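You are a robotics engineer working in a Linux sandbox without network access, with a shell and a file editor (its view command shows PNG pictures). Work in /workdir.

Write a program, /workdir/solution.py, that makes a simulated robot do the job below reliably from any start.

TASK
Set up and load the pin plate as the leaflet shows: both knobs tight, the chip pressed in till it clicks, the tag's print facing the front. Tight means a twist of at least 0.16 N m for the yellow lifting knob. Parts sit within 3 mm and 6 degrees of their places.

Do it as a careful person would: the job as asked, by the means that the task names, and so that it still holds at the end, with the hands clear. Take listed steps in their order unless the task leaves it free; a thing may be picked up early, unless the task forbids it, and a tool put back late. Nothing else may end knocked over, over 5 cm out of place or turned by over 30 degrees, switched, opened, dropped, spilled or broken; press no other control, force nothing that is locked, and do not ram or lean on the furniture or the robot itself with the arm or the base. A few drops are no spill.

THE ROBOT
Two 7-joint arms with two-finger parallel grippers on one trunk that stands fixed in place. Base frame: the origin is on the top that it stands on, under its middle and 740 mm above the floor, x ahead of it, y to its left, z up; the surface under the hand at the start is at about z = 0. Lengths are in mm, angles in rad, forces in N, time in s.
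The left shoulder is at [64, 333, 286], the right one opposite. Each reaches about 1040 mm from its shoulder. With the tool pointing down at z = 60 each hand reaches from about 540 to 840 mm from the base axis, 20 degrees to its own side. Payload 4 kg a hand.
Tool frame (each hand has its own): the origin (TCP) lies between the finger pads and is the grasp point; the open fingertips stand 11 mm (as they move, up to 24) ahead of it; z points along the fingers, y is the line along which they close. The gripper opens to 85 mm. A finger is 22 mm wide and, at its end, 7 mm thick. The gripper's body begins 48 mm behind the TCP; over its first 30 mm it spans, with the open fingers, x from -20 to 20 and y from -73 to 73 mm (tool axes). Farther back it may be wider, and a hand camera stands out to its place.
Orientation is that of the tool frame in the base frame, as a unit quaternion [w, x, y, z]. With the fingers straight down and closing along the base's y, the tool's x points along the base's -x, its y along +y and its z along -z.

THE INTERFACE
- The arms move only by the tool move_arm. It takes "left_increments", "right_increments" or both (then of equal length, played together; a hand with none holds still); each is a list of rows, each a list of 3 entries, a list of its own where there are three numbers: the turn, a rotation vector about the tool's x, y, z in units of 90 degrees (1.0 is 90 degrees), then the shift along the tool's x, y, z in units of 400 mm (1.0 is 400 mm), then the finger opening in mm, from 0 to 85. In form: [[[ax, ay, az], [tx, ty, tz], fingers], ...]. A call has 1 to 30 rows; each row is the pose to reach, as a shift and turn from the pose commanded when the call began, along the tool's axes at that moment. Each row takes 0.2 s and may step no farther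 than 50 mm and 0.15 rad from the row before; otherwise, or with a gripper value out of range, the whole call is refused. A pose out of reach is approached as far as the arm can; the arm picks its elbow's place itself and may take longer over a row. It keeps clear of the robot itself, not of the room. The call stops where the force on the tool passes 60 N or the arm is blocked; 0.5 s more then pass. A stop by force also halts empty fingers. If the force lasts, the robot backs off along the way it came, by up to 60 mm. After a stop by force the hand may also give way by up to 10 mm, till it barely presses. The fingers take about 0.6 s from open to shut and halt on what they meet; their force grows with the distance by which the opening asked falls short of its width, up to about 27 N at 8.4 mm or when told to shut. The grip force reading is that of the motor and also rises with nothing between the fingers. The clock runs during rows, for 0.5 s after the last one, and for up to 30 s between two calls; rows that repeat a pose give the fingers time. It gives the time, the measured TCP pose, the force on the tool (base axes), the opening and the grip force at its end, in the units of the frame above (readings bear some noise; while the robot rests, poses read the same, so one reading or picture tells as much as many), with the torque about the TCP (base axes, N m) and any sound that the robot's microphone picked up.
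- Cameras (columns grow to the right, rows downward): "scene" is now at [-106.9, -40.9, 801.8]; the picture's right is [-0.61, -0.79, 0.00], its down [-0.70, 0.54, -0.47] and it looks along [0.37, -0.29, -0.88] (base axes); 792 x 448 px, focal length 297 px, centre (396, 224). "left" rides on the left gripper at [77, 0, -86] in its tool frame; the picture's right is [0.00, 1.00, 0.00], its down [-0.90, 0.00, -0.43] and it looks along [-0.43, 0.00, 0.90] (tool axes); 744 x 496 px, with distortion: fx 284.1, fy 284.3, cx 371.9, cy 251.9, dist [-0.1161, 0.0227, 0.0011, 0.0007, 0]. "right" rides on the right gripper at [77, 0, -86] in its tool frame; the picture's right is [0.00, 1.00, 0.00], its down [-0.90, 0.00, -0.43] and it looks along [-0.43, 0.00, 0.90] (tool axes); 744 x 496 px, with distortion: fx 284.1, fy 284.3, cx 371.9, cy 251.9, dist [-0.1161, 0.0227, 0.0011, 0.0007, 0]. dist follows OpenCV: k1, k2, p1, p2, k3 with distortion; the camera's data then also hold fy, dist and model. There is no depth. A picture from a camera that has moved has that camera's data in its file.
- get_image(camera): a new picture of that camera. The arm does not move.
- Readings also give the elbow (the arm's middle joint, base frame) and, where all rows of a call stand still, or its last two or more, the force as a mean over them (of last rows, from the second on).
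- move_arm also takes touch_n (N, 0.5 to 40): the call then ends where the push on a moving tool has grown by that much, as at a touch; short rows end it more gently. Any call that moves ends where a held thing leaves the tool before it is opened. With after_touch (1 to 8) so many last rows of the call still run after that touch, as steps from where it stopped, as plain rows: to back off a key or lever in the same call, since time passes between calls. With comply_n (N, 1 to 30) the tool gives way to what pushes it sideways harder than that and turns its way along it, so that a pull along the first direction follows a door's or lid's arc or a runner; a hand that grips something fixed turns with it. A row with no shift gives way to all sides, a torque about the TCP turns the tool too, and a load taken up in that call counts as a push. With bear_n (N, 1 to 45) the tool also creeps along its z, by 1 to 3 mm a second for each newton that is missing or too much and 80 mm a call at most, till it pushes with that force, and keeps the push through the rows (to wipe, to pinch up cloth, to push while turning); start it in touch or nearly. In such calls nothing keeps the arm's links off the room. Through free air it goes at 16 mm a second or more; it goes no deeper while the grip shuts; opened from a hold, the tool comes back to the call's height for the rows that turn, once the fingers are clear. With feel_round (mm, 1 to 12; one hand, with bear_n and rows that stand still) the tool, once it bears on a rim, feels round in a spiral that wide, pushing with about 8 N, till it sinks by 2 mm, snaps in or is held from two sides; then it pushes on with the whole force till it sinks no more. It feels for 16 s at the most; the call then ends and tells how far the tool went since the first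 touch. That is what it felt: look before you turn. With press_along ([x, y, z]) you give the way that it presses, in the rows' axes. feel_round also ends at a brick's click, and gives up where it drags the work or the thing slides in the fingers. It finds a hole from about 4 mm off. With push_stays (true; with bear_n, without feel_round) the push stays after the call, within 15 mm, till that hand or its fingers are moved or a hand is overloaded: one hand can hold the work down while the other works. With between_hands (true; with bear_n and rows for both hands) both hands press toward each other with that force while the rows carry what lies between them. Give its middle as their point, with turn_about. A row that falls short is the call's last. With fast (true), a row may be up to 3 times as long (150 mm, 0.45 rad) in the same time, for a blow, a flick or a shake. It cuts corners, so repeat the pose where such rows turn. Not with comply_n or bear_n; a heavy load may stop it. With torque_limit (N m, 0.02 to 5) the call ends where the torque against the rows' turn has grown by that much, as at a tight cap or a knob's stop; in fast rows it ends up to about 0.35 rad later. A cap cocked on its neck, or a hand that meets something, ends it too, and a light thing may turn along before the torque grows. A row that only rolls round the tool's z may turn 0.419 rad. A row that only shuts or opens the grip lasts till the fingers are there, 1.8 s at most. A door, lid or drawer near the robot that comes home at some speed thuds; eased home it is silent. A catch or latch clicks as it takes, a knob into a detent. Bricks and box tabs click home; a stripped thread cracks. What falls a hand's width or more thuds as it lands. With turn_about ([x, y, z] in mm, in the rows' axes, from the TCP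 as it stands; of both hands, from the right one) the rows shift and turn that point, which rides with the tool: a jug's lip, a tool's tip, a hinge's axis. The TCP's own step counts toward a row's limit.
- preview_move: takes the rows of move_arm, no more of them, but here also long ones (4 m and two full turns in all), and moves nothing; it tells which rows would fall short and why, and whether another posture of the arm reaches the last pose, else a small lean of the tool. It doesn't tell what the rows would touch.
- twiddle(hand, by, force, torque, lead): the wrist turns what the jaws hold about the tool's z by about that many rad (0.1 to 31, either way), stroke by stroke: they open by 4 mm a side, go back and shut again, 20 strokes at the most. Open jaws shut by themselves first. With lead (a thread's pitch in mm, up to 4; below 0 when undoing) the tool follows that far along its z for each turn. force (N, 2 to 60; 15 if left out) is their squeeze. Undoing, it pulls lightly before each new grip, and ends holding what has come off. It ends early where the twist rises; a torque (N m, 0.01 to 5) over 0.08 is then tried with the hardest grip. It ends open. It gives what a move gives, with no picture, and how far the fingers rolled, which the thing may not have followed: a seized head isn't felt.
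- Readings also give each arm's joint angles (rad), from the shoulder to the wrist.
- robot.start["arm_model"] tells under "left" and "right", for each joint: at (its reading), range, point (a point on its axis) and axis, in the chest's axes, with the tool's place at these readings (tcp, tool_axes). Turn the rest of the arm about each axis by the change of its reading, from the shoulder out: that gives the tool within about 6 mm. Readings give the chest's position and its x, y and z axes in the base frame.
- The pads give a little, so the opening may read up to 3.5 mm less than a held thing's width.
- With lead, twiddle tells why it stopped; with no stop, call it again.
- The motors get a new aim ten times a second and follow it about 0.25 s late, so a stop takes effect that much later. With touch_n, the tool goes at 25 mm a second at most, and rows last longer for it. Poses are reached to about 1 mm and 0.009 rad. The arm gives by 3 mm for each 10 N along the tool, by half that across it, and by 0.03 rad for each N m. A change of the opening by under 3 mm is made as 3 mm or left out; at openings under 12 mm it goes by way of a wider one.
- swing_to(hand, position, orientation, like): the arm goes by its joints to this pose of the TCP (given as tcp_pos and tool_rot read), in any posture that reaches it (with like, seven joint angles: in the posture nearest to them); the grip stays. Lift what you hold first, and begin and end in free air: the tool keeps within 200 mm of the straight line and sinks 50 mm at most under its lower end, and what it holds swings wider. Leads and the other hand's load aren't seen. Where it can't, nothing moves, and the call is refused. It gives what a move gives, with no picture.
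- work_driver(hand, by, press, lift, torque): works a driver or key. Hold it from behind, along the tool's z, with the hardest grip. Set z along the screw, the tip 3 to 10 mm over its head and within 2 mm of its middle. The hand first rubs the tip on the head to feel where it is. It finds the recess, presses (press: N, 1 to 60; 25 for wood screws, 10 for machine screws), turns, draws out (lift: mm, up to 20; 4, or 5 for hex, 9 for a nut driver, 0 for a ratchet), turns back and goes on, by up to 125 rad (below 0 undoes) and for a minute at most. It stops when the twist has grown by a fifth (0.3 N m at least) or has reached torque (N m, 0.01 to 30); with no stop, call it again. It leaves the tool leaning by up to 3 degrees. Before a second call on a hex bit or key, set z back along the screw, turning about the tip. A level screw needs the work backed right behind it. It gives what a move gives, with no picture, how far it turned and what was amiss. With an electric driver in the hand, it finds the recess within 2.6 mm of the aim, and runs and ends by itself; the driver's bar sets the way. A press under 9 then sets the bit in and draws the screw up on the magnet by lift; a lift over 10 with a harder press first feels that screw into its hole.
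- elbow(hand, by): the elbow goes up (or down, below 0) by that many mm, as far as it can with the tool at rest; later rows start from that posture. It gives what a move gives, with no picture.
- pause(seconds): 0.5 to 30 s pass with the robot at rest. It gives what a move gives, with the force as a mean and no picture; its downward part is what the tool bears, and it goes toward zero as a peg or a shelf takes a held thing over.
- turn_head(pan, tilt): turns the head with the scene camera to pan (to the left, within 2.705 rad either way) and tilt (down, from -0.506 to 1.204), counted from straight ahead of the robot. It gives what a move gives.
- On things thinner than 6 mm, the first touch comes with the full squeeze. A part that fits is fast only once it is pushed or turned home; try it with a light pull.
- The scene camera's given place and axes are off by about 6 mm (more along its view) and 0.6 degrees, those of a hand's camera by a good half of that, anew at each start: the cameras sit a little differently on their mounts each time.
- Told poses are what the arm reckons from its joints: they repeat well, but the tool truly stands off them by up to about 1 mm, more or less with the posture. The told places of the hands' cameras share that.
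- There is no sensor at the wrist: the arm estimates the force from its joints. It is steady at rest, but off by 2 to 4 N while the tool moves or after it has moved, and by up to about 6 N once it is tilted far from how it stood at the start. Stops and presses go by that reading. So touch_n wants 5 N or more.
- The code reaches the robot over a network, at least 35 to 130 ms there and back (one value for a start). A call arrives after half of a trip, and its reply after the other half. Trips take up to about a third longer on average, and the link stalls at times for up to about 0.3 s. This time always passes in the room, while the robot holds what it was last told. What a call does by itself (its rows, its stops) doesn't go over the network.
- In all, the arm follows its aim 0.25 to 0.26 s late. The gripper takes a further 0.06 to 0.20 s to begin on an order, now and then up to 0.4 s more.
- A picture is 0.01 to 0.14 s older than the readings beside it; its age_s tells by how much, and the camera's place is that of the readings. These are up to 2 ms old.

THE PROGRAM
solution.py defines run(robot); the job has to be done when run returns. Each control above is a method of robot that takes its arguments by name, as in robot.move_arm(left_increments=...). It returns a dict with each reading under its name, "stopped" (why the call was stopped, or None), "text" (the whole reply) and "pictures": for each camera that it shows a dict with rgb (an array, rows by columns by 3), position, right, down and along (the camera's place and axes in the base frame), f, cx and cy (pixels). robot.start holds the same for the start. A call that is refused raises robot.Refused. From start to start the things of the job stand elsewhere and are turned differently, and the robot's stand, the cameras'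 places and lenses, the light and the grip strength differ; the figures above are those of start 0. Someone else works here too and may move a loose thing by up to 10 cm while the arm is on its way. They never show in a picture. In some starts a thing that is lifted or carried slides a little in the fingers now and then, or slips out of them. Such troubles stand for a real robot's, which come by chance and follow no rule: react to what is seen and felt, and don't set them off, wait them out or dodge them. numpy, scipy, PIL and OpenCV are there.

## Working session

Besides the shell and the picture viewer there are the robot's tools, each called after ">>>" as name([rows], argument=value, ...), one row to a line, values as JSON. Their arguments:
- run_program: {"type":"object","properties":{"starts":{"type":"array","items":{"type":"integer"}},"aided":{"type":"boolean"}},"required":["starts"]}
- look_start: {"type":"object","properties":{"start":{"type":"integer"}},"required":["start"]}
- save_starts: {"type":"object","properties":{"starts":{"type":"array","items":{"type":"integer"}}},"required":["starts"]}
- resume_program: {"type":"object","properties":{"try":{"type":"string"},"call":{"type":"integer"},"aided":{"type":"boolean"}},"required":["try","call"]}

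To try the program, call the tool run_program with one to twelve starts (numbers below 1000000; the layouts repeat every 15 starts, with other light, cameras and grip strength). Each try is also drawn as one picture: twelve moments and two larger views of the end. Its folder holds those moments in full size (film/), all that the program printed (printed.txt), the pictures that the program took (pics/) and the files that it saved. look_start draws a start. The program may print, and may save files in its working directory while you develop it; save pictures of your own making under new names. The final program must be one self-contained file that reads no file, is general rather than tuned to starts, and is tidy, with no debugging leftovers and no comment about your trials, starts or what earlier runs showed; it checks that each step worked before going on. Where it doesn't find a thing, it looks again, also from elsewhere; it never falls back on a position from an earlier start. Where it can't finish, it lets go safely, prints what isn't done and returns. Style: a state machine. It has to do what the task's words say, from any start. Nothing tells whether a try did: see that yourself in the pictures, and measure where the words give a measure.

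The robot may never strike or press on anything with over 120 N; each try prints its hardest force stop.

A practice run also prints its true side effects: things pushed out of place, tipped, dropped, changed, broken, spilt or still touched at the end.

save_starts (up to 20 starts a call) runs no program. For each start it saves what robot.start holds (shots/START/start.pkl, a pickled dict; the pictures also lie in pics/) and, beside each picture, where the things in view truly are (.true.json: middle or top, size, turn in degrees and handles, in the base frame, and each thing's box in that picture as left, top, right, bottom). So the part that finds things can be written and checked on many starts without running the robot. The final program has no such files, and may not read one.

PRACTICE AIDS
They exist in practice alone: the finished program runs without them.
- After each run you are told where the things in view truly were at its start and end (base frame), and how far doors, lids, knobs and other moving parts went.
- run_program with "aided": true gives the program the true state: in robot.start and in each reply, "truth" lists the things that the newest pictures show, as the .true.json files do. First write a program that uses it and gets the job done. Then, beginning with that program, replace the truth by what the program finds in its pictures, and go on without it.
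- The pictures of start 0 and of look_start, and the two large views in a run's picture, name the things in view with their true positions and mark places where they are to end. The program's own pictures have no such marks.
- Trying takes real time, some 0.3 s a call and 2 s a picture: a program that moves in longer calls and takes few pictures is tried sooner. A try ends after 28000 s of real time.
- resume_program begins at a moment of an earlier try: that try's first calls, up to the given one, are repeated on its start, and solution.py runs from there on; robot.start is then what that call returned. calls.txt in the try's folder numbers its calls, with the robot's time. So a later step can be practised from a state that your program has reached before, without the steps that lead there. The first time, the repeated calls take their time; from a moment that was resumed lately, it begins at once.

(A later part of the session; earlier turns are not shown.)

```bash
cd /workdir; cat src/00_head.py src/05_job.py src/10_arm.py src/20_plan.py
```

```text
"""Sets up and loads the pin plate as the leaflet shows.

Order of work: twelve pins; tag, chip and both knobs; four billets.
Units are mm, rad, N and s, in the base frame unless a name says otherwise.
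"""
import copy
import itertools
from contextlib import contextmanager
from dataclasses import dataclass, field
from functools import cached_property

import cv2
import numpy as np
from scipy.ndimage import gaussian_filter, label, map_coordinates, maximum_filter
from scipy.optimize import least_squares
from scipy.spatial.transform import Rotation

SIDES = ("right", "left")
UP = np.array([0.0, 0.0, 1.0])


class Setback(Exception):
    """A step did not work out; the state machine looks again and retries."""


# ---------------------------------------------------------------- geometry

def vec(*values):
    return np.array(values, float)


def norm(v):
    return np.linalg.norm(v, axis=-1)


def unit(v):
    return v / np.maximum(norm(v), 1e-9)[..., None]


def turn(rotvec):
    return Rotation.from_rotvec(rotvec).as_matrix()


def turn_of(matrix):
    return Rotation.from_matrix(matrix).as_rotvec()


def about(axis, angle):
    """Rotation matrices about the y (1) or z (2) axis, for an array of angles."""
    angle = np.asarray(angle, float)
    i, j = (axis + 1) % 3, (axis + 2) % 3
    m = np.zeros(angle.shape + (3, 3))
    m[..., axis, axis] = 1
    m[..., i, i] = m[..., j, j] = np.cos(angle)
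    m[..., j, i] = np.sin(angle)
    m[..., i, j] = -np.sin(angle)
    return m


def level(angle):
    """The level unit vector with this compass angle."""
    return np.stack([np.cos(angle), np.sin(angle), np.zeros_like(angle)], -1)


def tool_axes(heading, lean):
    """A tool with level jaws. Its camera stands out toward `heading`, and its
    fingers point that way by `lean` from straight down."""
    return about(2, heading) @ about(1, -np.asarray(lean)) @ np.diag([1.0, -1.0, -1.0])


# ------------------------------------------------- the job, from the leaflet

@dataclass(frozen=True)
class Kind:
    """A kind of part. Its profile lists (height, radius) from foot to head; the tag's radius
    is half its thickness. The fingers take it between the two heights of `body`."""
    name: str
    profile: tuple
    body: tuple

    @property
    def radius(self):
        return max(radius for _, radius in self.profile)

    @property
    def length(self):
        return self.profile[-1][0]


PIN = Kind("pin", ((0, 4.0), (12, 4.0), (12, 6.0), (36, 6.0), (42, 3.0)), (12, 36))
TAG = Kind("tag", ((0, 1.5), (48, 1.5)), (0, 48))
CHIP = Kind("chip", ((0, 12.0), (20, 12.0)), (0, 20))
KNOB = Kind("knob", ((0, 8.0), (8, 8.0), (8, 14.6), (30, 14.6)), (8, 30))
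BRASS = Kind("brass billet", ((0, 16.0), (60, 16.0)), (0, 60))
ALUMINIUM = Kind("aluminium billet", ((0, 22.0), (60, 22.0)), (0, 60))
BILLETS = (BRASS, ALUMINIUM)
KINDS = (*BILLETS, KNOB, CHIP, TAG, PIN)

PIN_SHANK = 12.0
TAG_WIDTH = 50.0

WORK_AREA = vec(-150, -960), vec(430, 200)

# The plate's frame has its origin under the plate's middle and x toward the word FRONT.
PLATE_HALF, PLATE_TOP = vec(95, 160), 20.0
RACK_HALF, RACK_TOP = vec(75, 34), 16.0
RACKS = (vec(30, -260), vec(30, 260))
RACK_HOLES = [rack + vec(x, y) for rack in RACKS for x in (-16, 20, 56) for y in (-18, 18)]
RACK_SLOT, RACK_SLOT_FLOOR = vec(-30, -260), 3.0
HOLE_RADIUS = 4.2
STUDS, STUD_TOP = (vec(0, -130), vec(0, 130)), 28.0
POCKET, POCKET_FLOOR = vec(66, 128), 12.5
SLOT, SLOT_FLOOR = vec(-68, -122), 7.0
# What is fixed, as blocks (middle, half size, top): the plate and the racks, each with its lugs and bolts, and the studs.
BLOCKS = [((0, 0), *block) for block in ((PLATE_HALF, PLATE_TOP), ((12, 182), 6), ((4, 176), 9))]
BLOCKS += [(rack, *block) for rack in RACKS for block in ((RACK_HALF, RACK_TOP), ((12, 55), 4), ((5, 51), 6))]
BLOCKS += [(stud, (4, 4), STUD_TOP) for stud in STUDS]
NESTS = ((vec(-46, 52), BRASS), (vec(-46, -52), ALUMINIUM), (vec(46, 52), ALUMINIUM), (vec(46, -52), BRASS))


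def nest_holes(middle, billet):
    """The three holes whose pins hold this kind of billet."""
    first = np.pi if billet is BRASS else 0.0
    reach = billet.radius + PIN.radius + 0.7
    return [middle + reach * level(first + k * 2 * np.pi / 3)[:2] for k in range(3)]


PLATE_HOLES = np.array([(*hole, PLATE_TOP) for middle, _ in NESTS for kind in BILLETS for hole in nest_holes(middle, kind)])


@dataclass
class Plate:
    """Where the plate is, with the racks that are bolted down beside it."""
    origin: np.ndarray
    yaw: float

    def at(self, local, z):
        local = np.asarray(local, float)
        flat = local @ about(2, self.yaw)[:2, :2].T
        return self.origin + np.concatenate([flat, np.broadcast_to(z, local.shape[:-1])[..., None]], -1)

    def local(self, point):
        return (np.asarray(point)[..., :2] - self.origin[:2]) @ about(2, self.yaw)[:2, :2]

    def floor(self, point):
        """The height of whatever fixed surface is under a point."""
        local = self.local(point)
        z = np.where((np.abs(local) < PLATE_HALF).all(-1), PLATE_TOP, 0.0)
        for rack in RACKS:
            z = np.where((np.abs(local - rack) < RACK_HALF).all(-1), RACK_TOP, z)
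        return z + self.origin[2]

    def hides(self, points, eye):
        """Whether the bench, a rack or the plate is in the way from each point to `eye`."""
        hidden = np.zeros(points.shape[:-1], bool)
        for top in self.origin[2] + vec(0, RACK_TOP, PLATE_TOP):
            below = points[..., 2] < top - 2
            sight = eye - points[below]
            hidden[below] |= self.floor(eye - sight * (eye[2] - top) / sight[:, 2:]) >= top
        return hidden


@dataclass(eq=False)
class Part:
    """A part: the middle of its foot, and its axes. Its z runs from foot to head; a tag's x is out of its print."""
    kind: Kind
    foot: np.ndarray
    frame: np.ndarray = field(default_factory=lambda: np.eye(3))

    @property
    def axis(self):
        return self.frame[:, 2]

    @property
    def middle(self):
        return self.foot + self.axis * self.kind.length / 2

    @property
    def head(self):
        return self.foot + self.axis * self.kind.length

    @property
    def upright(self):
        return self.axis[2] > 0.9

    @property
    def on_end(self):
        return abs(self.axis[2]) > 0.9

    @property
    def lying(self):
        return abs(self.frame[2, 0]) > 0.7 if self.kind is TAG else not self.on_end

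    @property
    def tilt(self):
        """How far it is from standing or lying squarely."""
        return np.arccos(min(np.abs(self.frame[2]).max(), 1))

    @property
    def leaning(self):
        return self.tilt > 0.06

    @property
    def span(self):
        """The heights of its lowest and its highest point."""
        x, y, z = np.abs(self.frame[2])
        across = x * TAG.radius + y * TAG_WIDTH / 2 if self.kind is TAG else np.hypot(x, y) * self.kind.radius
        return self.middle[2] + vec(-1, 1) * (across + z * self.kind.length / 2)

    def put(self, place):
        self.foot, self.frame = place.foot, place.frame

    def moved(self, shift, spin=np.zeros(3)):
        """The part shifted, and turned about its middle."""
        return centred(self.kind, self.middle + shift, turn(spin) @ self.frame)

    def contains(self, points, margin=0.0):
        x, y, z = np.moveaxis((points - self.foot) @ self.frame, -1, 0)
        radius = np.interp(z, *zip(*self.kind.profile)) + margin
        within = (np.abs(x) < radius) & (np.abs(y) < TAG_WIDTH / 2 + margin) if self.kind is TAG else np.hypot(x, y) < radius
        return within & (z > -margin) & (z < self.kind.length + margin)

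    def balls(self):
        """Balls (x, y, z, radius) that cover it."""
        kind = self.kind
        across, radius = ((-20, -10, 0, 10, 20), 7.0) if kind is TAG else ((0,), 1.15 * kind.radius)
        heights = np.linspace(0.55 * radius, kind.length - 0.55 * radius, int(kind.length / radius) + 1)
        return np.array([(*(self.foot + self.frame @ vec(0, y, z)), radius) for y in across for z in heights])

    def block(self, obstacles):
        kind = self.kind
        if kind is TAG:
            obstacles.box(self.middle, (2, TAG_WIDTH / 2, kind.length / 2), self.frame)
        elif self.on_end and not self.leaning:
            obstacles.post(self.middle, kind.radius, self.middle[2] + kind.length / 2)
        else:
            obstacles.box(self.middle, (kind.radius, kind.radius, kind.length / 2), self.frame)


def centred(kind, middle, frame):
    return Part(kind, middle - frame[:, 2] * kind.length / 2, frame)


@dataclass(eq=False)
class Goal:
    """A place for a part. The fingertips stay above `ground` there. A part that has yet to be
    pressed or screwed home stands `proud` of its place. Step 0 is only a halt on the way."""
    step: int
    place: Part
    ground: float
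    proud: float = 0.0
    part: Part = None
    done: bool = False

    @property
    def entry(self):
        return self.place.moved(self.proud * UP)

    @property
    def depth(self):
        return self.ground - self.place.span[0]

    @property
    def screwed(self):
        return self.place.kind is KNOB and self.step > 0


def standing(kind, plate, local, z):
    return Part(kind, plate.at(local, z), about(2, plate.yaw))


def leaflet_goals(plate):
    top, pin_foot = plate.origin[2] + PLATE_TOP, PLATE_TOP - PIN_SHANK
    goals = [Goal(1, standing(PIN, plate, hole, pin_foot), top) for nest in NESTS for hole in nest_holes(*nest)]
    goals += [Goal(2, standing(TAG, plate, SLOT, SLOT_FLOOR), top)]
    goals += [Goal(2, standing(CHIP, plate, POCKET, POCKET_FLOOR), top, 6.0)]
    goals += [Goal(2, standing(KNOB, plate, stud, PLATE_TOP), top + 8, STUD_TOP - PLATE_TOP) for stud in STUDS]
    goals += [Goal(3, standing(kind, plate, middle, PLATE_TOP), top - PIN_SHANK + PIN.length) for middle, kind in NESTS]
    return goals


def rack_places(plate):
    top = plate.origin[2] + RACK_TOP
    places = [Goal(0, standing(PIN, plate, hole, RACK_TOP - PIN_SHANK), top) for hole in RACK_HOLES]
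    return places + [Goal(0, standing(TAG, plate, RACK_SLOT, RACK_SLOT_FLOOR), top)]


# -------------------------------------------------------------- kinematics

class Arm:
    """Forward and inverse kinematics of one arm, for arrays of postures."""

    AXES = (2, 1, 2, 1, 2, 1, 2)
    FLANGE = np.diag([-1.0, -1.0, 1.0])

    def __init__(self, start, side):
        model = start["arm_model"][side]
        points = np.array(model["point"] + [model["tcp"]], float)
        axes = unit(np.array(model["axis"], float))
        for i, angle in enumerate(model["at"]):
            back = turn(-axes[i] * angle)
            points[i + 1:] = (points[i + 1:] - points[i]) @ back.T + points[i]
            axes[i + 1:] = axes[i + 1:] @ back.T
        points += start["chest position"]
        self.sign = np.round(axes[:, 1] + axes[:, 2])
        self.limits = np.array(model["range"], float)
        self.root = points[0]
        self.links = np.diff(points, axis=0)
        self.shoulder = vec(*points[0, :2], points[1, 2])
        self.upper, self.fore, self.hand = np.diff(points[[1, 3, 5, 7], 2])

    def forward(self, q):
        """The seven joints' places and the TCP (..., 8, 3), and the tool's axes."""
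        angles = np.asarray(q) * self.sign
        frame = np.eye(3)
        points = [np.broadcast_to(self.root, angles.shape[:-1] + (3,))]
        for i, axis in enumerate(self.AXES):
            frame = frame @ about(axis, angles[..., i])
            points.append(points[-1] + frame @ self.links[i])
        return np.stack(points, -2), frame @ self.FLANGE

    @staticmethod
    def _zyz(m, flip):
        return (np.arctan2(flip * m[..., 1, 2], flip * m[..., 0, 2]),
                flip * np.arccos(np.clip(m[..., 2, 2], -1, 1)),
                np.arctan2(flip * m[..., 2, 1], -flip * m[..., 2, 0]))

    def inverse(self, pos, axes, style):
        """Postures for tool poses, and whether each reaches its pose. A style
        is (swivel of the elbow, sign of joint 2, sign of joint 6)."""
        swivel, shoulder_flip, wrist_flip = np.moveaxis(np.asarray(style), -1, 0)
        wrist = pos - self.hand * axes[..., 2]
        aim = wrist
        for _ in range(3):
            ahead, span = unit(aim - self.shoulder), norm(aim - self.shoulder)
            cosine = (span ** 2 - self.upper ** 2 - self.fore ** 2) / (2 * self.upper * self.fore)
            bend = np.arccos(np.clip(cosine, -1, 1))
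            rise = np.arctan2(self.fore * np.sin(bend), self.upper + self.fore * np.cos(bend))
            across = unit(np.cross(UP, ahead))
            over = np.cross(ahead, across)
            c, s = np.cos(swivel)[..., None], np.sin(swivel)[..., None]
            y = c * across - s * over
            z = np.cos(rise)[..., None] * ahead + np.sin(rise)[..., None] * (c * over + s * across)
            upper = np.stack([np.cross(y, z), y, z], -1)
            rest = np.swapaxes(upper @ about(1, bend), -1, -2) @ axes @ self.FLANGE
            q = np.stack(self._zyz(upper, shoulder_flip) + (bend,) + self._zyz(rest, wrist_flip), -1)
            q = q * self.sign
            miss = pos - self.forward(q)[0][..., 7, :]
            aim = aim + miss
        return q, norm(miss) < 2.0

    def rolled(self, q, angle):
        """Postures with the tool rolled about its own z."""
        return q + np.eye(7)[6] * self.sign[6] * angle

    def slack(self, q):
        """How far each joint is from its nearer end."""
        return np.minimum(q - self.limits[:, 0], self.limits[:, 1] - q)

    def balls(self, q):
        """Balls that cover the moving links: (..., n, 3) middles, and their radii."""
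        p = self.forward(q)[0]
        spans = ((1, 3, (0.3, 0.45, 0.6, 0.75, 0.9, 1.0), 56), (3, 5, (0.2, 0.4, 0.6, 0.8, 1.0), 50),
                 (5, 6, (0.25, 0.5, 0.75), 42))
        middles = [p[..., a, :] * (1 - t) + p[..., b, :] * t for a, b, ts, _ in spans for t in ts]
        return np.stack(middles, -2), np.array([r for _, _, ts, r in spans for _ in ts], float)


def fingertip(opening):
    """How far the fingertips stand ahead of the TCP at an opening."""
    link = 57.0
    return 24.0 - link + np.sqrt(link ** 2 - max(opening / 2 - 6.0, 0.0) ** 2)


def hand_balls(opening):
    """Balls (x, y, z, radius) that cover the gripper and its cameras, in the tool frame."""
    tip, half = fingertip(opening), opening / 2
    knee = vec(53 + 0.12 * opening, -68 - 0.28 * opening)
    balls = []
    for s in (-1, 1):
        balls += [(x, s * (half + 3.5), tip - back, 3.9) for x in (-7.7, 7.7) for back in (3.3, 12, 21, 30)]
        balls += [(0, s * (half + 8), tip - back, 6.5) for back in (12, 23, 34)]
        for x in (-9, 9):
            balls += [(x, s * (half + out), tip - 46, 10) for out in (8, 22)] + [(x, s * (half / 2 + 10), tip / 2 - 52, 11)]
            for t in (0.5, 1.0):
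                y, z = vec(half + 24, tip - 50) * (1 - t) + knee * t
                balls.append((x, s * y, z, 12))
        balls += [(0, s * 12, -68, 20), (0, s * 22, -92, 23), (83, s * 8, -103, 22), (62, s * 26, -160, 25)]
    balls += [(0, 0, z, 39) for z in (-132, -165)] + [(55, 0, -120, 14), (-41, 0, -92, 16), (-41, 0, -114, 16)]
    return np.array(balls, float)


def carry(balls, pos, axes):
    """The middles of tool-frame balls at tool poses: (..., n, 3)."""
    return pos[..., None, :] + balls[:, :3] @ np.swapaxes(axes, -1, -2)


class Obstacles:
    """Upright cylinders, boxes and capsules that the arm has to stay out of."""

    def __init__(self):
        self.posts, self.boxes, self.capsules = [], [], []

    def post(self, place, radius, top):
        self.posts.append((place[0], place[1], radius, top))

    def box(self, middle, half, axes):
        self.boxes.append((np.asarray(middle, float), np.asarray(half, float), axes))

    def capsule(self, a, b, radius):
        self.capsules.append((np.asarray(a, float), np.asarray(b, float), radius))

    def gap(self, middles, radii):
        """The least distance from each set of balls (..., n, 3) to anything."""
        gap = np.full(middles.shape[:-1], 1e3)
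        if self.posts:
            posts = np.array(self.posts)
            low = middles[..., 2] - radii < posts[:, 3].max() + 30
            p = middles[low][:, None, :]
            out = np.hypot(p[..., 0] - posts[:, 0], p[..., 1] - posts[:, 1]) - posts[:, 2]
            over = p[..., 2] - posts[:, 3]
            d = np.hypot(np.maximum(out, 0), np.maximum(over, 0)) + np.minimum(np.maximum(out, over), 0)
            gap[low] = np.minimum(gap[low], d.min(-1))
        for middle, half, axes in self.boxes:
            out = np.abs((middles - middle) @ axes) - half
            gap = np.minimum(gap, norm(np.maximum(out, 0)) + np.minimum(out.max(-1), 0))
        for a, b, radius in self.capsules:
            gap = np.minimum(gap, segment_gap(middles, a, b) - radius)
        return (gap - radii).min(-1)


def segment_gap(points, a, b):
    """Distance from points to the segment a-b."""
    t = np.clip(((points - a) * (b - a)).sum(-1) / np.maximum(((b - a) ** 2).sum(-1), 1e-9), 0, 1)
    return norm(points - a - t[..., None] * (b - a))


# ---------------------------------------------------------------- planning

# The robot keeps its hands this far from each arm's column, and reckons with a bulge at the back of the wrist.
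COLUMN_RADIUS = 61.0
LINK_RADIUS = 60.0
WRIST_BULGE = np.array([(-47.0, 0, -145, 20)])
# Close to the right arm's base there is work that needs the elbow fully bent.
LEAST_SLACK = vec(0.04, 0.04, 0.04, 0.0, 0.04, 0.04, 0.04)
# A load is carried low and over the bench: the TCP stays between these corners.
CARRY_SPACE = vec(-110, -860, 0), vec(385, 170, 210)
STYLES = np.array([(swivel, s2, s6) for swivel in np.radians([-50, -32, -16, 0, 16, 32, 50])
                   for s2 in (1, -1) for s6 in (1, -1)])


class Planner:
    """Chooses postures and clear joint paths for one arm, in a given state of the room."""

    def __init__(self, arm, columns, fixtures, things, travel_height):
        self.arm, self.columns, self.fixtures, self.things, self.travel_height = arm, columns, fixtures, things, travel_height
        self.random = np.random.default_rng(0)

    def hand_gap(self, pos, axes, balls):
        balls = np.r_[balls, WRIST_BULGE]
        middles = carry(balls, pos, axes)
        return np.minimum(self.things.gap(middles, balls[:, 3]), self.columns.gap(middles, balls[:, 3]))

    def fits(self, pos, axes, balls):
        """Whether the hand touches nothing at these poses."""
        return (self.hand_gap(pos, axes, balls) > 0.5) & (self.fixtures.gap(carry(balls, pos, axes), balls[:, 3]) > 0.3)

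    def solid(self, points):
        return np.min([each.gap(points[..., None, :], 0.0) for each in (self.columns, self.fixtures, self.things)], 0) < 0

    def link_gap(self, q):
        middles, radii = self.arm.balls(q)
        joints, axes = self.arm.forward(q)
        gap = np.minimum(self.things.gap(middles, radii), self.fixtures.gap(middles, radii))
        gap = np.minimum(gap, self.columns.gap(middles[..., 7:, :], radii[7:]))
        rough = np.array([(0, 0, -20, 45), (0, 45, -75, 30), (0, -45, -75, 30), (83, 0, -103, 26), (62, 0, -160, 45)])
        own = segment_gap(carry(rough, joints[..., 7, :], axes), joints[..., 1:2, :], joints[..., 3:4, :])
        return np.minimum(gap, (own - rough[:, 3] - LINK_RADIUS).min(-1))

    def postures(self, pos, axes, balls, rise=0.0, roll=0.0):
        """Ways to hold the tool at any of the poses given, to `roll` it there, and to lift it straight
        up by `rise`. Gives each way's cost, the index of its pose, and its posture at the top."""
        heights = np.linspace(0, rise, 3 if rise else 1)
        gaps = [self.hand_gap(pos + h * UP, axes, balls) for h in np.linspace(0, rise, 6 if rise else 1)]
        gaps += [self.hand_gap(pos, axes @ about(2, angle), balls) - 5 for angle in np.linspace(0, roll, 13 if roll else 0)]
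        gap = np.min(gaps, 0)
        free = (gap > 0.5) & self.fits(pos, axes, balls)
        pose, style = (grid.ravel() for grid in np.meshgrid(np.flatnonzero(free), np.arange(len(STYLES))))
        cost = 0.12 * np.maximum(12 - gap[pose], 0) + 0.5 * np.abs(STYLES[style, 0]) + 0.2 * (STYLES[style, 2] < 0)
        q = below = np.zeros((0, 7))
        for h in heights:
            if not len(pose):
                return cost, pose, q[:0]
            q, good = self.arm.inverse(pos[pose] + h * UP, axes[pose], STYLES[style])
            slack = np.minimum(self.arm.slack(q), self.arm.slack(self.arm.rolled(q, roll)))
            good &= (slack > LEAST_SLACK).all(-1) & (q[:, 3] > 0.25) & (np.abs(q[:, 2]) < 1.9) & (np.abs(q[:, 5]) > 0.12)
            if h:
                good &= np.abs(q - below).max(-1) < 0.7
            pose, style, cost, q, slack = pose[good], style[good], cost[good], q[good], slack[good]
            links = self.link_gap(q)
            strain = (np.interp(slack, (0, 0.05, 0.3), (4, 0.75, 0)).sum(-1) + 3 * np.maximum(0.45 - np.abs(q[:, 5]), 0)
                      + 2 * np.maximum(0.7 - q[:, 3], 0) + 0.03 * np.maximum(30 - links, 0))
            good = links > 3
            pose, style, cost, q = pose[good], style[good], (cost + strain / len(heights))[good], q[good]
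            below = q
        return cost, pose, q

    def _room(self, q, balls, loaded):
        joints, axes = self.arm.forward(q)
        pos = joints[..., 7, :]
        height = (carry(balls, pos, axes)[..., 2] - balls[:, 3]).min(-1)
        inside = np.minimum(pos - CARRY_SPACE[0], CARRY_SPACE[1] - pos).min(-1) + (0 if loaded else 1e3)
        return np.stack([self.hand_gap(pos, axes, balls), self.link_gap(q), height - self.travel_height + 12, inside + 12], -1)

    def path(self, start, goal, balls, loaded):
        """Postures to pass through, so that each straight joint move between them is clear, or None.
        Branches of clear moves grow from both ends till two of them meet."""
        ends = self._room(np.array([start, goal]), balls, loaded)

        def clear(a, b):
            q = np.linspace(a, b, int(np.abs(b - a).max() / 0.06) + 3)
            need = np.full((len(q), 4), 12.0)
            for end, room in zip((start, goal), ends):
                need = np.minimum(need, room - 2 + 25 * np.abs(q - end).max(-1)[:, None])
            return (self._room(q, balls, loaded) >= need).all()

        if clear(start, goal):
            return [goal]
        low, high = self.arm.limits[:, 0] + 0.1, self.arm.limits[:, 1] - 0.1
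        trees, ways = ([[start]], [[goal]]), []
        for attempt in range(3000):
            own, other = trees[attempt % 2], trees[1 - attempt % 2]
            stray = self.random.normal(0, min(0.15 + attempt / 200, 0.9), 7) * vec(1, 0.7, 0.7, 0.9, 0.8, 0.8, 0.6)
            aim = np.clip(start + self.random.uniform(-0.1, 1.1) * (goal - start) + stray, low, high)
            branch = min(own, key=lambda branch: norm(branch[-1] - aim))
            via = branch[-1] + (aim - branch[-1]) * self.random.uniform(0.3, 1)
            if self._room(via[None], balls, loaded).min() < 16 or not clear(branch[-1], via):
                continue
            own.append(branch + [via])
            facing = min(other, key=lambda branch: norm(branch[-1] - via))
            if clear(via, facing[-1]):
                way = own[-1] + facing[::-1]
                ways.append(shortened(way if own is trees[0] else way[::-1], clear))
            if ways and len(ways) + attempt / 100 > 6:
                return min(ways, key=lambda way: (norm(np.diff(way, axis=0)) + 0.3).sum())[1:]
        return None


def shortened(way, clear):
    """A list of postures without those that a clear move can skip."""
    if len(way) < 3:
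        return way
    farthest = next((i for i in range(len(way) - 1, 1, -1) if clear(way[0], way[i])), 1)
    return way[:1] + shortened(way[farthest:], clear)


def travel_cost(a, b):
    change = np.abs(a - b)
    return 0.35 * change.max(-1) + 0.08 * change.sum(-1)
```

```bash
cd /workdir; cat src/25_grasp.py src/30_hand.py src/40_view.py src/42_plate.py
```

```text
# ------------------------------------------------------------------ grasps

PAD_HALF_WIDTH, PAD_LENGTH = 11.0, 37.0
HEADINGS = np.radians(np.arange(0, 360, 15))


@dataclass
class Grasp:
    """A part as it sits in the jaws (in the tool frame), the width that they take
    it by, and how far that is from the firmest hold."""
    part: Part
    width: float
    shy: float = 0.0

    def poses(self, part):
        """The tool poses, with level jaws and from above, that hold it where `part` is."""
        by_ends = abs(self.part.axis[1]) > 0.5
        spins = np.zeros(1) if part.kind is TAG else vec(0, np.pi) if by_ends or not part.on_end or part.leaning else HEADINGS
        axes = part.frame @ about(2, spins) @ self.part.frame.T
        axes = axes[(np.abs(axes[:, 2, 1]) < 0.3) & (axes[:, 2, 2] < -0.45)]
        return part.foot - axes @ self.part.foot, axes


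def make_grasps(kind, frame, stands, cramped):
    """The firmest hold that has a part's axes at `frame` in the tool frame, some shallower ones and, if room is
    `cramped`, some off its middle. In each of the `stands` (part, ground) the fingertips stay above the ground."""
    width = vec(2 * kind.radius, TAG_WIDTH if kind is TAG else 2 * kind.radius, kind.length)[np.abs(frame[1]).argmax()]
    tip = fingertip(width)
    # A tag that lies flat offers only its thin edges, so the fingertips go right down for it.
    flat = kind is TAG and any(part.lying for part, _ in stands)

    def firmness(feet):
        line = feet[:, None, :] + np.arange(kind.body[0], kind.body[1] + 0.5)[:, None] * frame[:, 2]
        inside = np.minimum(PAD_HALF_WIDTH - np.abs(line[..., 0]), PAD_LENGTH / 2 - np.abs(line[..., 2] - tip + PAD_LENGTH / 2))
        hold = np.clip(inside + 0.5 + 2.5 * flat, 0, 3.5).sum(-1) + 0.1 * np.maximum(inside, 0).sum(-1)
        return (hold + 0.01 * line[..., 2].mean(-1)) * (line[..., 2].min(-1) >= -25)

    attitudes = [Grasp(Part(kind, np.zeros(3), frame), width).poses(part)[1] for part, _ in stands]
    if not all(len(axes) for axes in attitudes):
        return []
    feet = np.stack(np.meshgrid(np.arange(-60, 60.5), -frame[1, 2] * kind.length / 2, np.arange(-40, 85.5)), -1).reshape(-1, 3)
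    for (part, ground), axes in zip(stands, attitudes):
        corners = vec((-PAD_HALF_WIDTH, 0, tip), (PAD_HALF_WIDTH, 0, tip)) - feet[:, None, :]
        feet = feet[(corners @ axes[0, 2]).min(-1) + part.foot[2] >= ground + (2.9 if part.on_end else 0.1 if flat else 1.2)]
    if not len(feet):
        return []
    firmest = feet[firmness(feet).argmax()]
    grasps = []
    for aside, shy in itertools.product((0, -6, 6, -12, 12) if cramped else (0,), (0, 5, 10)):
        foot = feet[norm(feet - firmest - vec(aside, 0, shy)).argmin()]
        if firmness(foot[None])[0] >= 12 + 3 * shy and not any(norm(foot - other.part.foot) < 3 for other in grasps):
            grasps.append(Grasp(Part(kind, foot, frame), width, norm(foot - firmest)))
    return grasps


# ------------------------------------------------------------------ motion

class Hand:
    """One arm of the robot, moved by absolute tool poses."""

    def __init__(self, robot, readings, side):
        self.robot, self.readings, self.side = robot, readings, side
        self.arm = Arm(robot.start, side)
        self.asked = min(self.opening, 85.0)
        self.aim = self.pos, self.axes
        self.heard = ""

    def _read(self, name):
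        return self.readings[f"{self.side}_{name}"]

    @property
    def pos(self):
        return np.array(self._read("tcp_pos"), float)

    @property
    def axes(self):
        return Rotation.from_quat(np.roll(self._read("tool_rot"), -1)).as_matrix()

    @property
    def joints(self):
        return np.array(self._read("joint angles"), float)

    @property
    def force(self):
        return np.array(self._read("contact_force"), float)

    @property
    def opening(self):
        return float(self._read("opening"))

    @property
    def twist(self):
        """The torque against turning clockwise, seen from above."""
        return float(self._read("ft_torque")[2])

    def call(self, control, **arguments):
        try:
            reply = getattr(self.robot, control)(**arguments)
        except self.robot.Refused as refusal:
            raise Setback(f"{control} was refused: {refusal}") from refusal
        self.readings.update(reply)
        self.heard += str(reply.get("heard", ""))
        return reply

    def rows(self, poses):
        pos, axes = self.aim
        return [[(turn_of(axes.T @ a) / (np.pi / 2)).tolist(), (axes.T @ (p - pos) / 400).tolist(), self.asked]
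                for p, a in poses]

    def follow(self, poses, **options):
        """Passes through tool poses, one row each. Rows count from the pose last
        commanded, so `aim` has to keep step with that."""
        start = self.aim[0]
        reply = self.call("move_arm", **{f"{self.side}_increments": self.rows(poses)}, **options)
        self.aim = poses[-1]
        if "row's line" in (reply["stopped"] or ""):
            way = unit(poses[-1][0] - start)
            self.aim = start + way * (way @ (self.pos - start)), poses[-1][1]
        elif reply["stopped"] or "bear_n" in options or "out of reach" in reply["text"]:
            self.aim = self.pos, self.axes
        return reply

    def line(self, pos=None, axes=None, step=30.0):
        """Poses on a straight way from the present aim; what is left out stays as it is."""
        start, frame = self.aim
        shift = np.zeros(3) if pos is None else pos - start
        spin = np.zeros(3) if axes is None else turn_of(axes @ frame.T)
        count = int(min(max(norm(shift) / step, norm(spin) / 0.12) + 1, 28))
        return [(start + share * shift, turn(share * spin) @ frame) for share in np.arange(1, count + 1) / count]

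    def move(self, pos=None, axes=None, step=30.0):
        self._expect_no_stop(self.follow(self.line(pos, axes, step)))

    def touch(self, pos, axes=None, force=8.0):
        """Goes gently toward a pose. True if it met something on the way."""
        reply = self.follow(self.line(pos, axes, 4.0), touch_n=force)
        if "row's line" in (reply["stopped"] or ""):
            return True
        self._expect_no_stop(reply)
        return False

    def bear_down(self, force, rows, **options):
        """Presses straight down for some rows. Gives why the call stopped, if it did."""
        down = (self.aim[1].T @ -UP).tolist()
        return self.follow([self.aim] * rows, bear_n=force, press_along=down, **options)["stopped"]

    def push(self, most):
        """Presses straight down by small steps, giving way to the side, till something
        snaps or the force passes `most`. Then it eases off where it stands."""
        for _ in range(20):
            if "snap" in self.heard or self.force[2] > most:
                break
            self.move(self.aim[0] + 0.25 * self.force * (1, 1, 0) - 2 * UP)
        self.move(self.pos)

    def follows(self, *shifts):
        """How far the last of these shifts truly moves the hand. It then goes back the way it came."""
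        start = self.pos
        for shift in shifts:
            before = self.pos
            self.move(start + shift, step=2)
        moved = norm(self.pos - before)
        self.move(start + shifts[0], step=2)
        self.move(start, step=2)
        return moved

    def rolling(self, angle, sink=0.0):
        """Poses that roll an upright tool clockwise as seen from above, and lower it by `sink`."""
        pos, axes = self.aim
        shares = np.linspace(0, 1, int(abs(angle) / 0.4) + 2)[1:]
        return [(pos - share * sink * UP, axes @ about(2, share * angle)) for share in shares]

    def roll(self, angle, sink=0.0):
        self._expect_no_stop(self.follow(self.rolling(angle, sink)))

    def can_roll(self, angle):
        reply = self.robot.preview_move(**{f"{self.side}_increments": self.rows(self.rolling(angle))})
        return "every row is in reach" in reply["text"]

    def grip(self, opening):
        self.asked = float(np.clip(opening, 0, 85))
        self.follow([self.aim] * 2)

    def _expect_no_stop(self, reply):
        if reply["stopped"] or "out of reach" in reply["text"]:
            raise Setback(f"the {self.side} arm fell short: {reply['stopped'] or 'out of reach'}")

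    def swing(self, q, splits=4):
        """Goes straight to a posture; in halves where the robot refuses the whole, or
        where the tool would swing so wide or so low that it would choose a way of its own."""
        way = self.arm.forward(np.linspace(self.joints, q, 21))[0][:, 7]
        wide = segment_gap(way, way[0], way[-1]).max() > 110 or way[:, 2].min() < way[[0, -1], 2].min() - 25
        if (wide and splits) or not self._swung(q):
            if not splits:
                raise Setback(f"the {self.side} arm may not swing there")
            self.swing((self.joints + q) / 2, splits - 1)
            self.swing(q, splits - 1)

    def _swung(self, q):
        joints, axes = self.arm.forward(q)
        try:
            reply = self.call("swing_to", hand=self.side, position=joints[7].tolist(), like=q.tolist(),
                              orientation=np.roll(Rotation.from_matrix(axes).as_quat(), 1).tolist())
        except Setback:
            return False
        miss = np.inf if reply["stopped"] else norm(self.pos - joints[7])
        self.aim = (joints[7], axes) if miss < 3 else (self.pos, self.axes)
        if miss > 15:
            raise Setback(f"the {self.side} arm did not arrive: {reply['stopped']}")
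        return True

    def balls(self):
        """Balls (x, y, z, radius) that cover the column, the arm and the hand as they stand."""
        column = [(*self.arm.shoulder[:2], z, 50) for z in range(110, 320, 30)]
        hand = hand_balls(self.opening)
        return np.r_[column, np.c_[self.arm.balls(self.joints)], np.c_[carry(hand, self.pos, self.axes), hand[:, 3]]]

    def capsules(self, q):
        """The arm in a posture, as an obstacle for the other one."""
        p, axes = self.arm.forward(q)
        camera = p[7] + axes @ vec(70, 0, -130)
        return [(p[1], p[3], 70), (p[3], p[5], LINK_RADIUS), (p[5], p[6], 65), (p[6], p[7], 90), (camera, camera, 65)]


# ------------------------------------------------------------------ vision

SPHERE = unit(np.array([point for point in itertools.product(range(-2, 3), repeat=3) if any(point)], float))


class View:
    """A picture with its camera. `told` is the camera's pose as the robot gives it, and
    `free` marks the pixels that are not taken up by the `balls` of the robot itself."""

    def __init__(self, picture, side, mount, balls):
        self.side = side
        self.rgb = np.asarray(picture["rgb"], np.float32)
        self.focal = vec(picture["f"], picture.get("fy", picture["f"]))
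        self.centre = vec(picture["cx"], picture["cy"])
        self.dist = np.array(picture.get("dist", np.zeros(5)), float)
        axes = np.array([picture["right"], picture["down"], picture["along"]], float).T
        self.told = np.array(picture["position"], float), Rotation.from_matrix(axes).as_matrix()
        self.correct(mount)
        self.free = np.zeros(self.rgb.shape[:2], np.uint8)
        self.free[2:-2, 2:-2] = 1
        self.holes = np.zeros((0, 3)), np.zeros((0, 2))
        for *middle, radius in balls:
            self.cover(middle + (radius + 1) * SPHERE)

    def cover(self, points):
        """Masks the part of the picture that a convex body with these corners takes up."""
        points = points[(points - self.origin) @ self.axes[:, 2] > 20]
        if len(points):
            cv2.fillConvexPoly(self.free, cv2.convexHull(self.project(points).round().astype(np.int32)), 0)

    @cached_property
    def edges(self):
        """Each pixel's edge as a vector at twice the angle of its normal, of length 0 to 1."""
        tone = cv2.GaussianBlur(np.log(self.rgb + 25), (0, 0), 0.8)
        gx, gy = cv2.Sobel(tone, -1, 1, 0) / 8, cv2.Sobel(tone, -1, 0, 1) / 8
        steep = np.sqrt((gx ** 2 + gy ** 2).sum(-1)) + 1e-6
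        doubled = np.dstack([(gx ** 2 - gy ** 2).sum(-1), 2 * (gx * gy).sum(-1)])
        return doubled * (self.free / (steep * (steep + 0.06)))[..., None]

    @cached_property
    def tints(self):
        """How much redder, bluer and lighter than the bench's wood each pixel is, as logarithms."""
        r, g, b = np.moveaxis(np.log(cv2.GaussianBlur(self.rgb, (0, 0), 0.8) + 5), -1, 0)
        tints = np.dstack([r - g, b - g, g])
        values, shown = self.sample(grid(*WORK_AREA, 6.0, 0.0), tints)
        red, blue, light = np.moveaxis(values, -1, 0)
        wooden = shown & (red > 0.08) & (red - blue > 0.3) & (blue > -0.6) & (light > 4.2)
        return tints - (np.median(values[wooden], 0) if wooden.sum() > 50 else vec(0.2, -0.3, 5.0))

    def correct(self, error):
        """Places the camera by a shift and a turn in its own axes."""
        origin, axes = self.told
        self.origin, self.axes = origin + axes @ error[:3], axes @ turn(error[3:])

    def project(self, points):
        """Pixels of points; those behind the camera or far aside land outside the picture."""
        seen = (np.asarray(points) - self.origin) @ self.axes
        depth = np.maximum(seen[..., 2], 1e-3)
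        x, y = np.clip(seen[..., 0] / depth, -9, 9), np.clip(seen[..., 1] / depth, -9, 9)
        k1, k2, p1, p2, k3 = self.dist
        r2 = x * x + y * y
        near = np.minimum(r2, 4.5)
        scale = 1 + near * (k1 + near * (k2 + near * k3))
        bent = np.stack([x * scale + 2 * p1 * x * y + p2 * (r2 + 2 * x * x),
                         y * scale + 2 * p2 * x * y + p1 * (r2 + 2 * y * y)], -1)
        return bent * self.focal + self.centre

    def sample(self, points, image=None):
        """The picture's values at points (rows, columns, 3), and which of them it shows."""
        pixels = self.project(points).astype(np.float32)
        values = cv2.remap(self.rgb if image is None else image, pixels, None, cv2.INTER_LINEAR)
        return values, cv2.remap(self.free, pixels, None, cv2.INTER_NEAREST) > 0


def grid(low, high, step, z):
    """Points of a level grid; rows run along x and columns along y."""
    x, y = np.meshgrid(np.arange(low[0], high[0] + step / 2, step),
                       np.arange(low[1], high[1] + step / 2, step), indexing="ij")
    return np.stack([x, y, np.full_like(x, z, float)], -1)


def ring_kernel(inner, outer):
    size = int(np.ceil(outer)) + 1
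    r = np.hypot(*np.mgrid[-size:size + 1, -size:size + 1])
    kernel = (np.clip(outer - r + 0.5, 0, 1) - np.clip(inner - r + 0.5, 0, 1) * (inner > 0)).astype(np.float32)
    return kernel / kernel.sum()


def peaks(score, least, apart):
    """Rows and columns of the local maxima over `least`, the best first."""
    top = cv2.dilate(score, np.ones((2 * apart + 1,) * 2, np.uint8))
    found = np.argwhere((score >= top) & (score > least))
    return found[np.argsort(-score[tuple(found.T)])]


# ------------------------------------------- finding the plate by its holes

def hole_score(view, points, step):
    """How much each point of a level grid looks like the middle of a hole."""
    values, shown = view.sample(points)
    grey = values.mean(-1)
    inner = cv2.filter2D(grey, -1, ring_kernel((HOLE_RADIUS - 1.6) / step, HOLE_RADIUS / step))
    outer = cv2.filter2D(grey, -1, ring_kernel(HOLE_RADIUS / step, (HOLE_RADIUS + 1.6) / step))
    size = int(2 * (HOLE_RADIUS + 1.6) / step)
    return (outer - inner) / (outer + 10) * cv2.erode(shown.astype(np.uint8), np.ones((size, size), np.uint8))


def match_plate(view):
    """Searches a view for the plate's pattern of holes. Notes the holes that fit, and gives the plate or None."""
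    points = grid(*WORK_AREA, 1.0, PLATE_TOP)
    found = points[tuple(peaks(hole_score(view, points, 1.0), 0.15, 5)[:70].T)]
    spots, model = found[:, :2] @ (1, 1j), PLATE_HOLES[:, :2] @ (1, 1j)
    first, second = np.array(list(itertools.permutations(range(len(model)), 2))).T
    spans = model[second] - model[first]
    most, plate = 11, None
    for a, b in itertools.combinations(spots[:30], 2):
        alike = np.abs(np.abs(spans) - abs(b - a)) < 0.06 * abs(b - a)
        if abs(b - a) < 90 or not alike.any():
            continue
        spin = (b - a) / spans[alike]
        origin = a - spin * model[first[alike]]
        apart = np.abs((origin[:, None] + spin[:, None] * model)[..., None] - spots)
        fits = apart.min(-1) < 2.2
        best = fits.sum(-1).argmax()
        if fits[best].sum() > most:
            most = fits[best].sum()
            plate = Plate(vec(origin[best].real, origin[best].imag, 0), np.angle(spin[best]))
            view.holes = PLATE_HOLES[fits[best]], view.project(found[apart[best].argmin(-1)[fits[best]]])
    return plate


def spot_holes(view, plate, holes, search):
    """Those of the holes (x, y, z in the plate's frame) that the view shows, and their pixels."""
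    step, margin = 0.4, 16
    half = search + margin * step
    patch = grid((-half, -half), (half, half), step, 0.0)
    seen, pixels = [], []
    for hole in holes:
        middle = plate.at(hole[:2], hole[2])
        sight = view.origin - middle
        if sight[2] < 0.5 * norm(sight):
            continue
        score = hole_score(view, middle + patch, step)[margin:-margin, margin:-margin]
        i, j = np.unravel_index(score.argmax(), score.shape)
        if score[i, j] > 0.15 and 0 < i < len(score) - 1 and 0 < j < len(score) - 1:
            shift = vec(summit(score[i - 1:i + 2, j]), summit(score[i, j - 1:j + 2]), 0) * step
            seen.append(hole)
            pixels.append(view.project(middle + patch[i + margin, j + margin] + shift))
    return np.reshape(seen, (-1, 3)), np.reshape(pixels, (-1, 2))


def summit(three):
    """Where a parabola through three neighbouring values peaks."""
    return (three[0] - three[2]) / min(2 * (three[0] + three[2] - 2 * three[1]), -1e-9)


MOUNT_SPREAD = vec(3, 3, 5, 0.007, 0.007, 0.007)
POSTURE_SPREAD = vec(0.5, 0.5, 0.5, 0.001, 0.001, 0.001)
PIXEL_SPREAD = 0.2


def misfit(view, plate, error):
    view.correct(error)
    holes, pixels = view.holes
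    return (view.project(plate.at(holes[:, :2], holes[:, 2])) - pixels).ravel() / PIXEL_SPREAD


def calibrate(views, plate, mounts):
    """Fits the plate and each hand camera's place on its mount to the holes spotted in the views."""
    views = [view for view in views if len(view.holes[0]) >= 4]

    def unpack(x):
        return Plate(x[:3], x[3]), dict(zip(SIDES, x[4:16].reshape(2, 6) * MOUNT_SPREAD)), x[16:].reshape(-1, 6)

    def residuals(x):
        plate, mounts, postures = unpack(x)
        fits = [misfit(view, plate, mounts[view.side] + own * POSTURE_SPREAD) for view, own in zip(views, postures)]
        return np.concatenate([soften(np.concatenate(fits)), x[4:], [x[2] / 1.0]])

    guess = [plate.origin, [plate.yaw], *(mounts[side] / MOUNT_SPREAD for side in SIDES), np.zeros(6 * len(views))]
    return unpack(least_squares(residuals, np.concatenate(guess), x_scale="jac", max_nfev=40).x)[:2]


def soften(residuals):
    """Lets far-off residuals count for little in a least-squares fit."""
    return np.sign(residuals) * np.sqrt(4 * np.log1p(residuals ** 2 / 4))


def settle(view, plate, mount):
    """Places a view's camera by its mount and, where it shows enough holes, by those."""
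    own = np.zeros(6)
    if len(view.holes[0]) >= 4:
        own = least_squares(lambda x: np.r_[soften(misfit(view, plate, mount + x * POSTURE_SPREAD)), x], own).x
    view.correct(mount + own * POSTURE_SPREAD)
```

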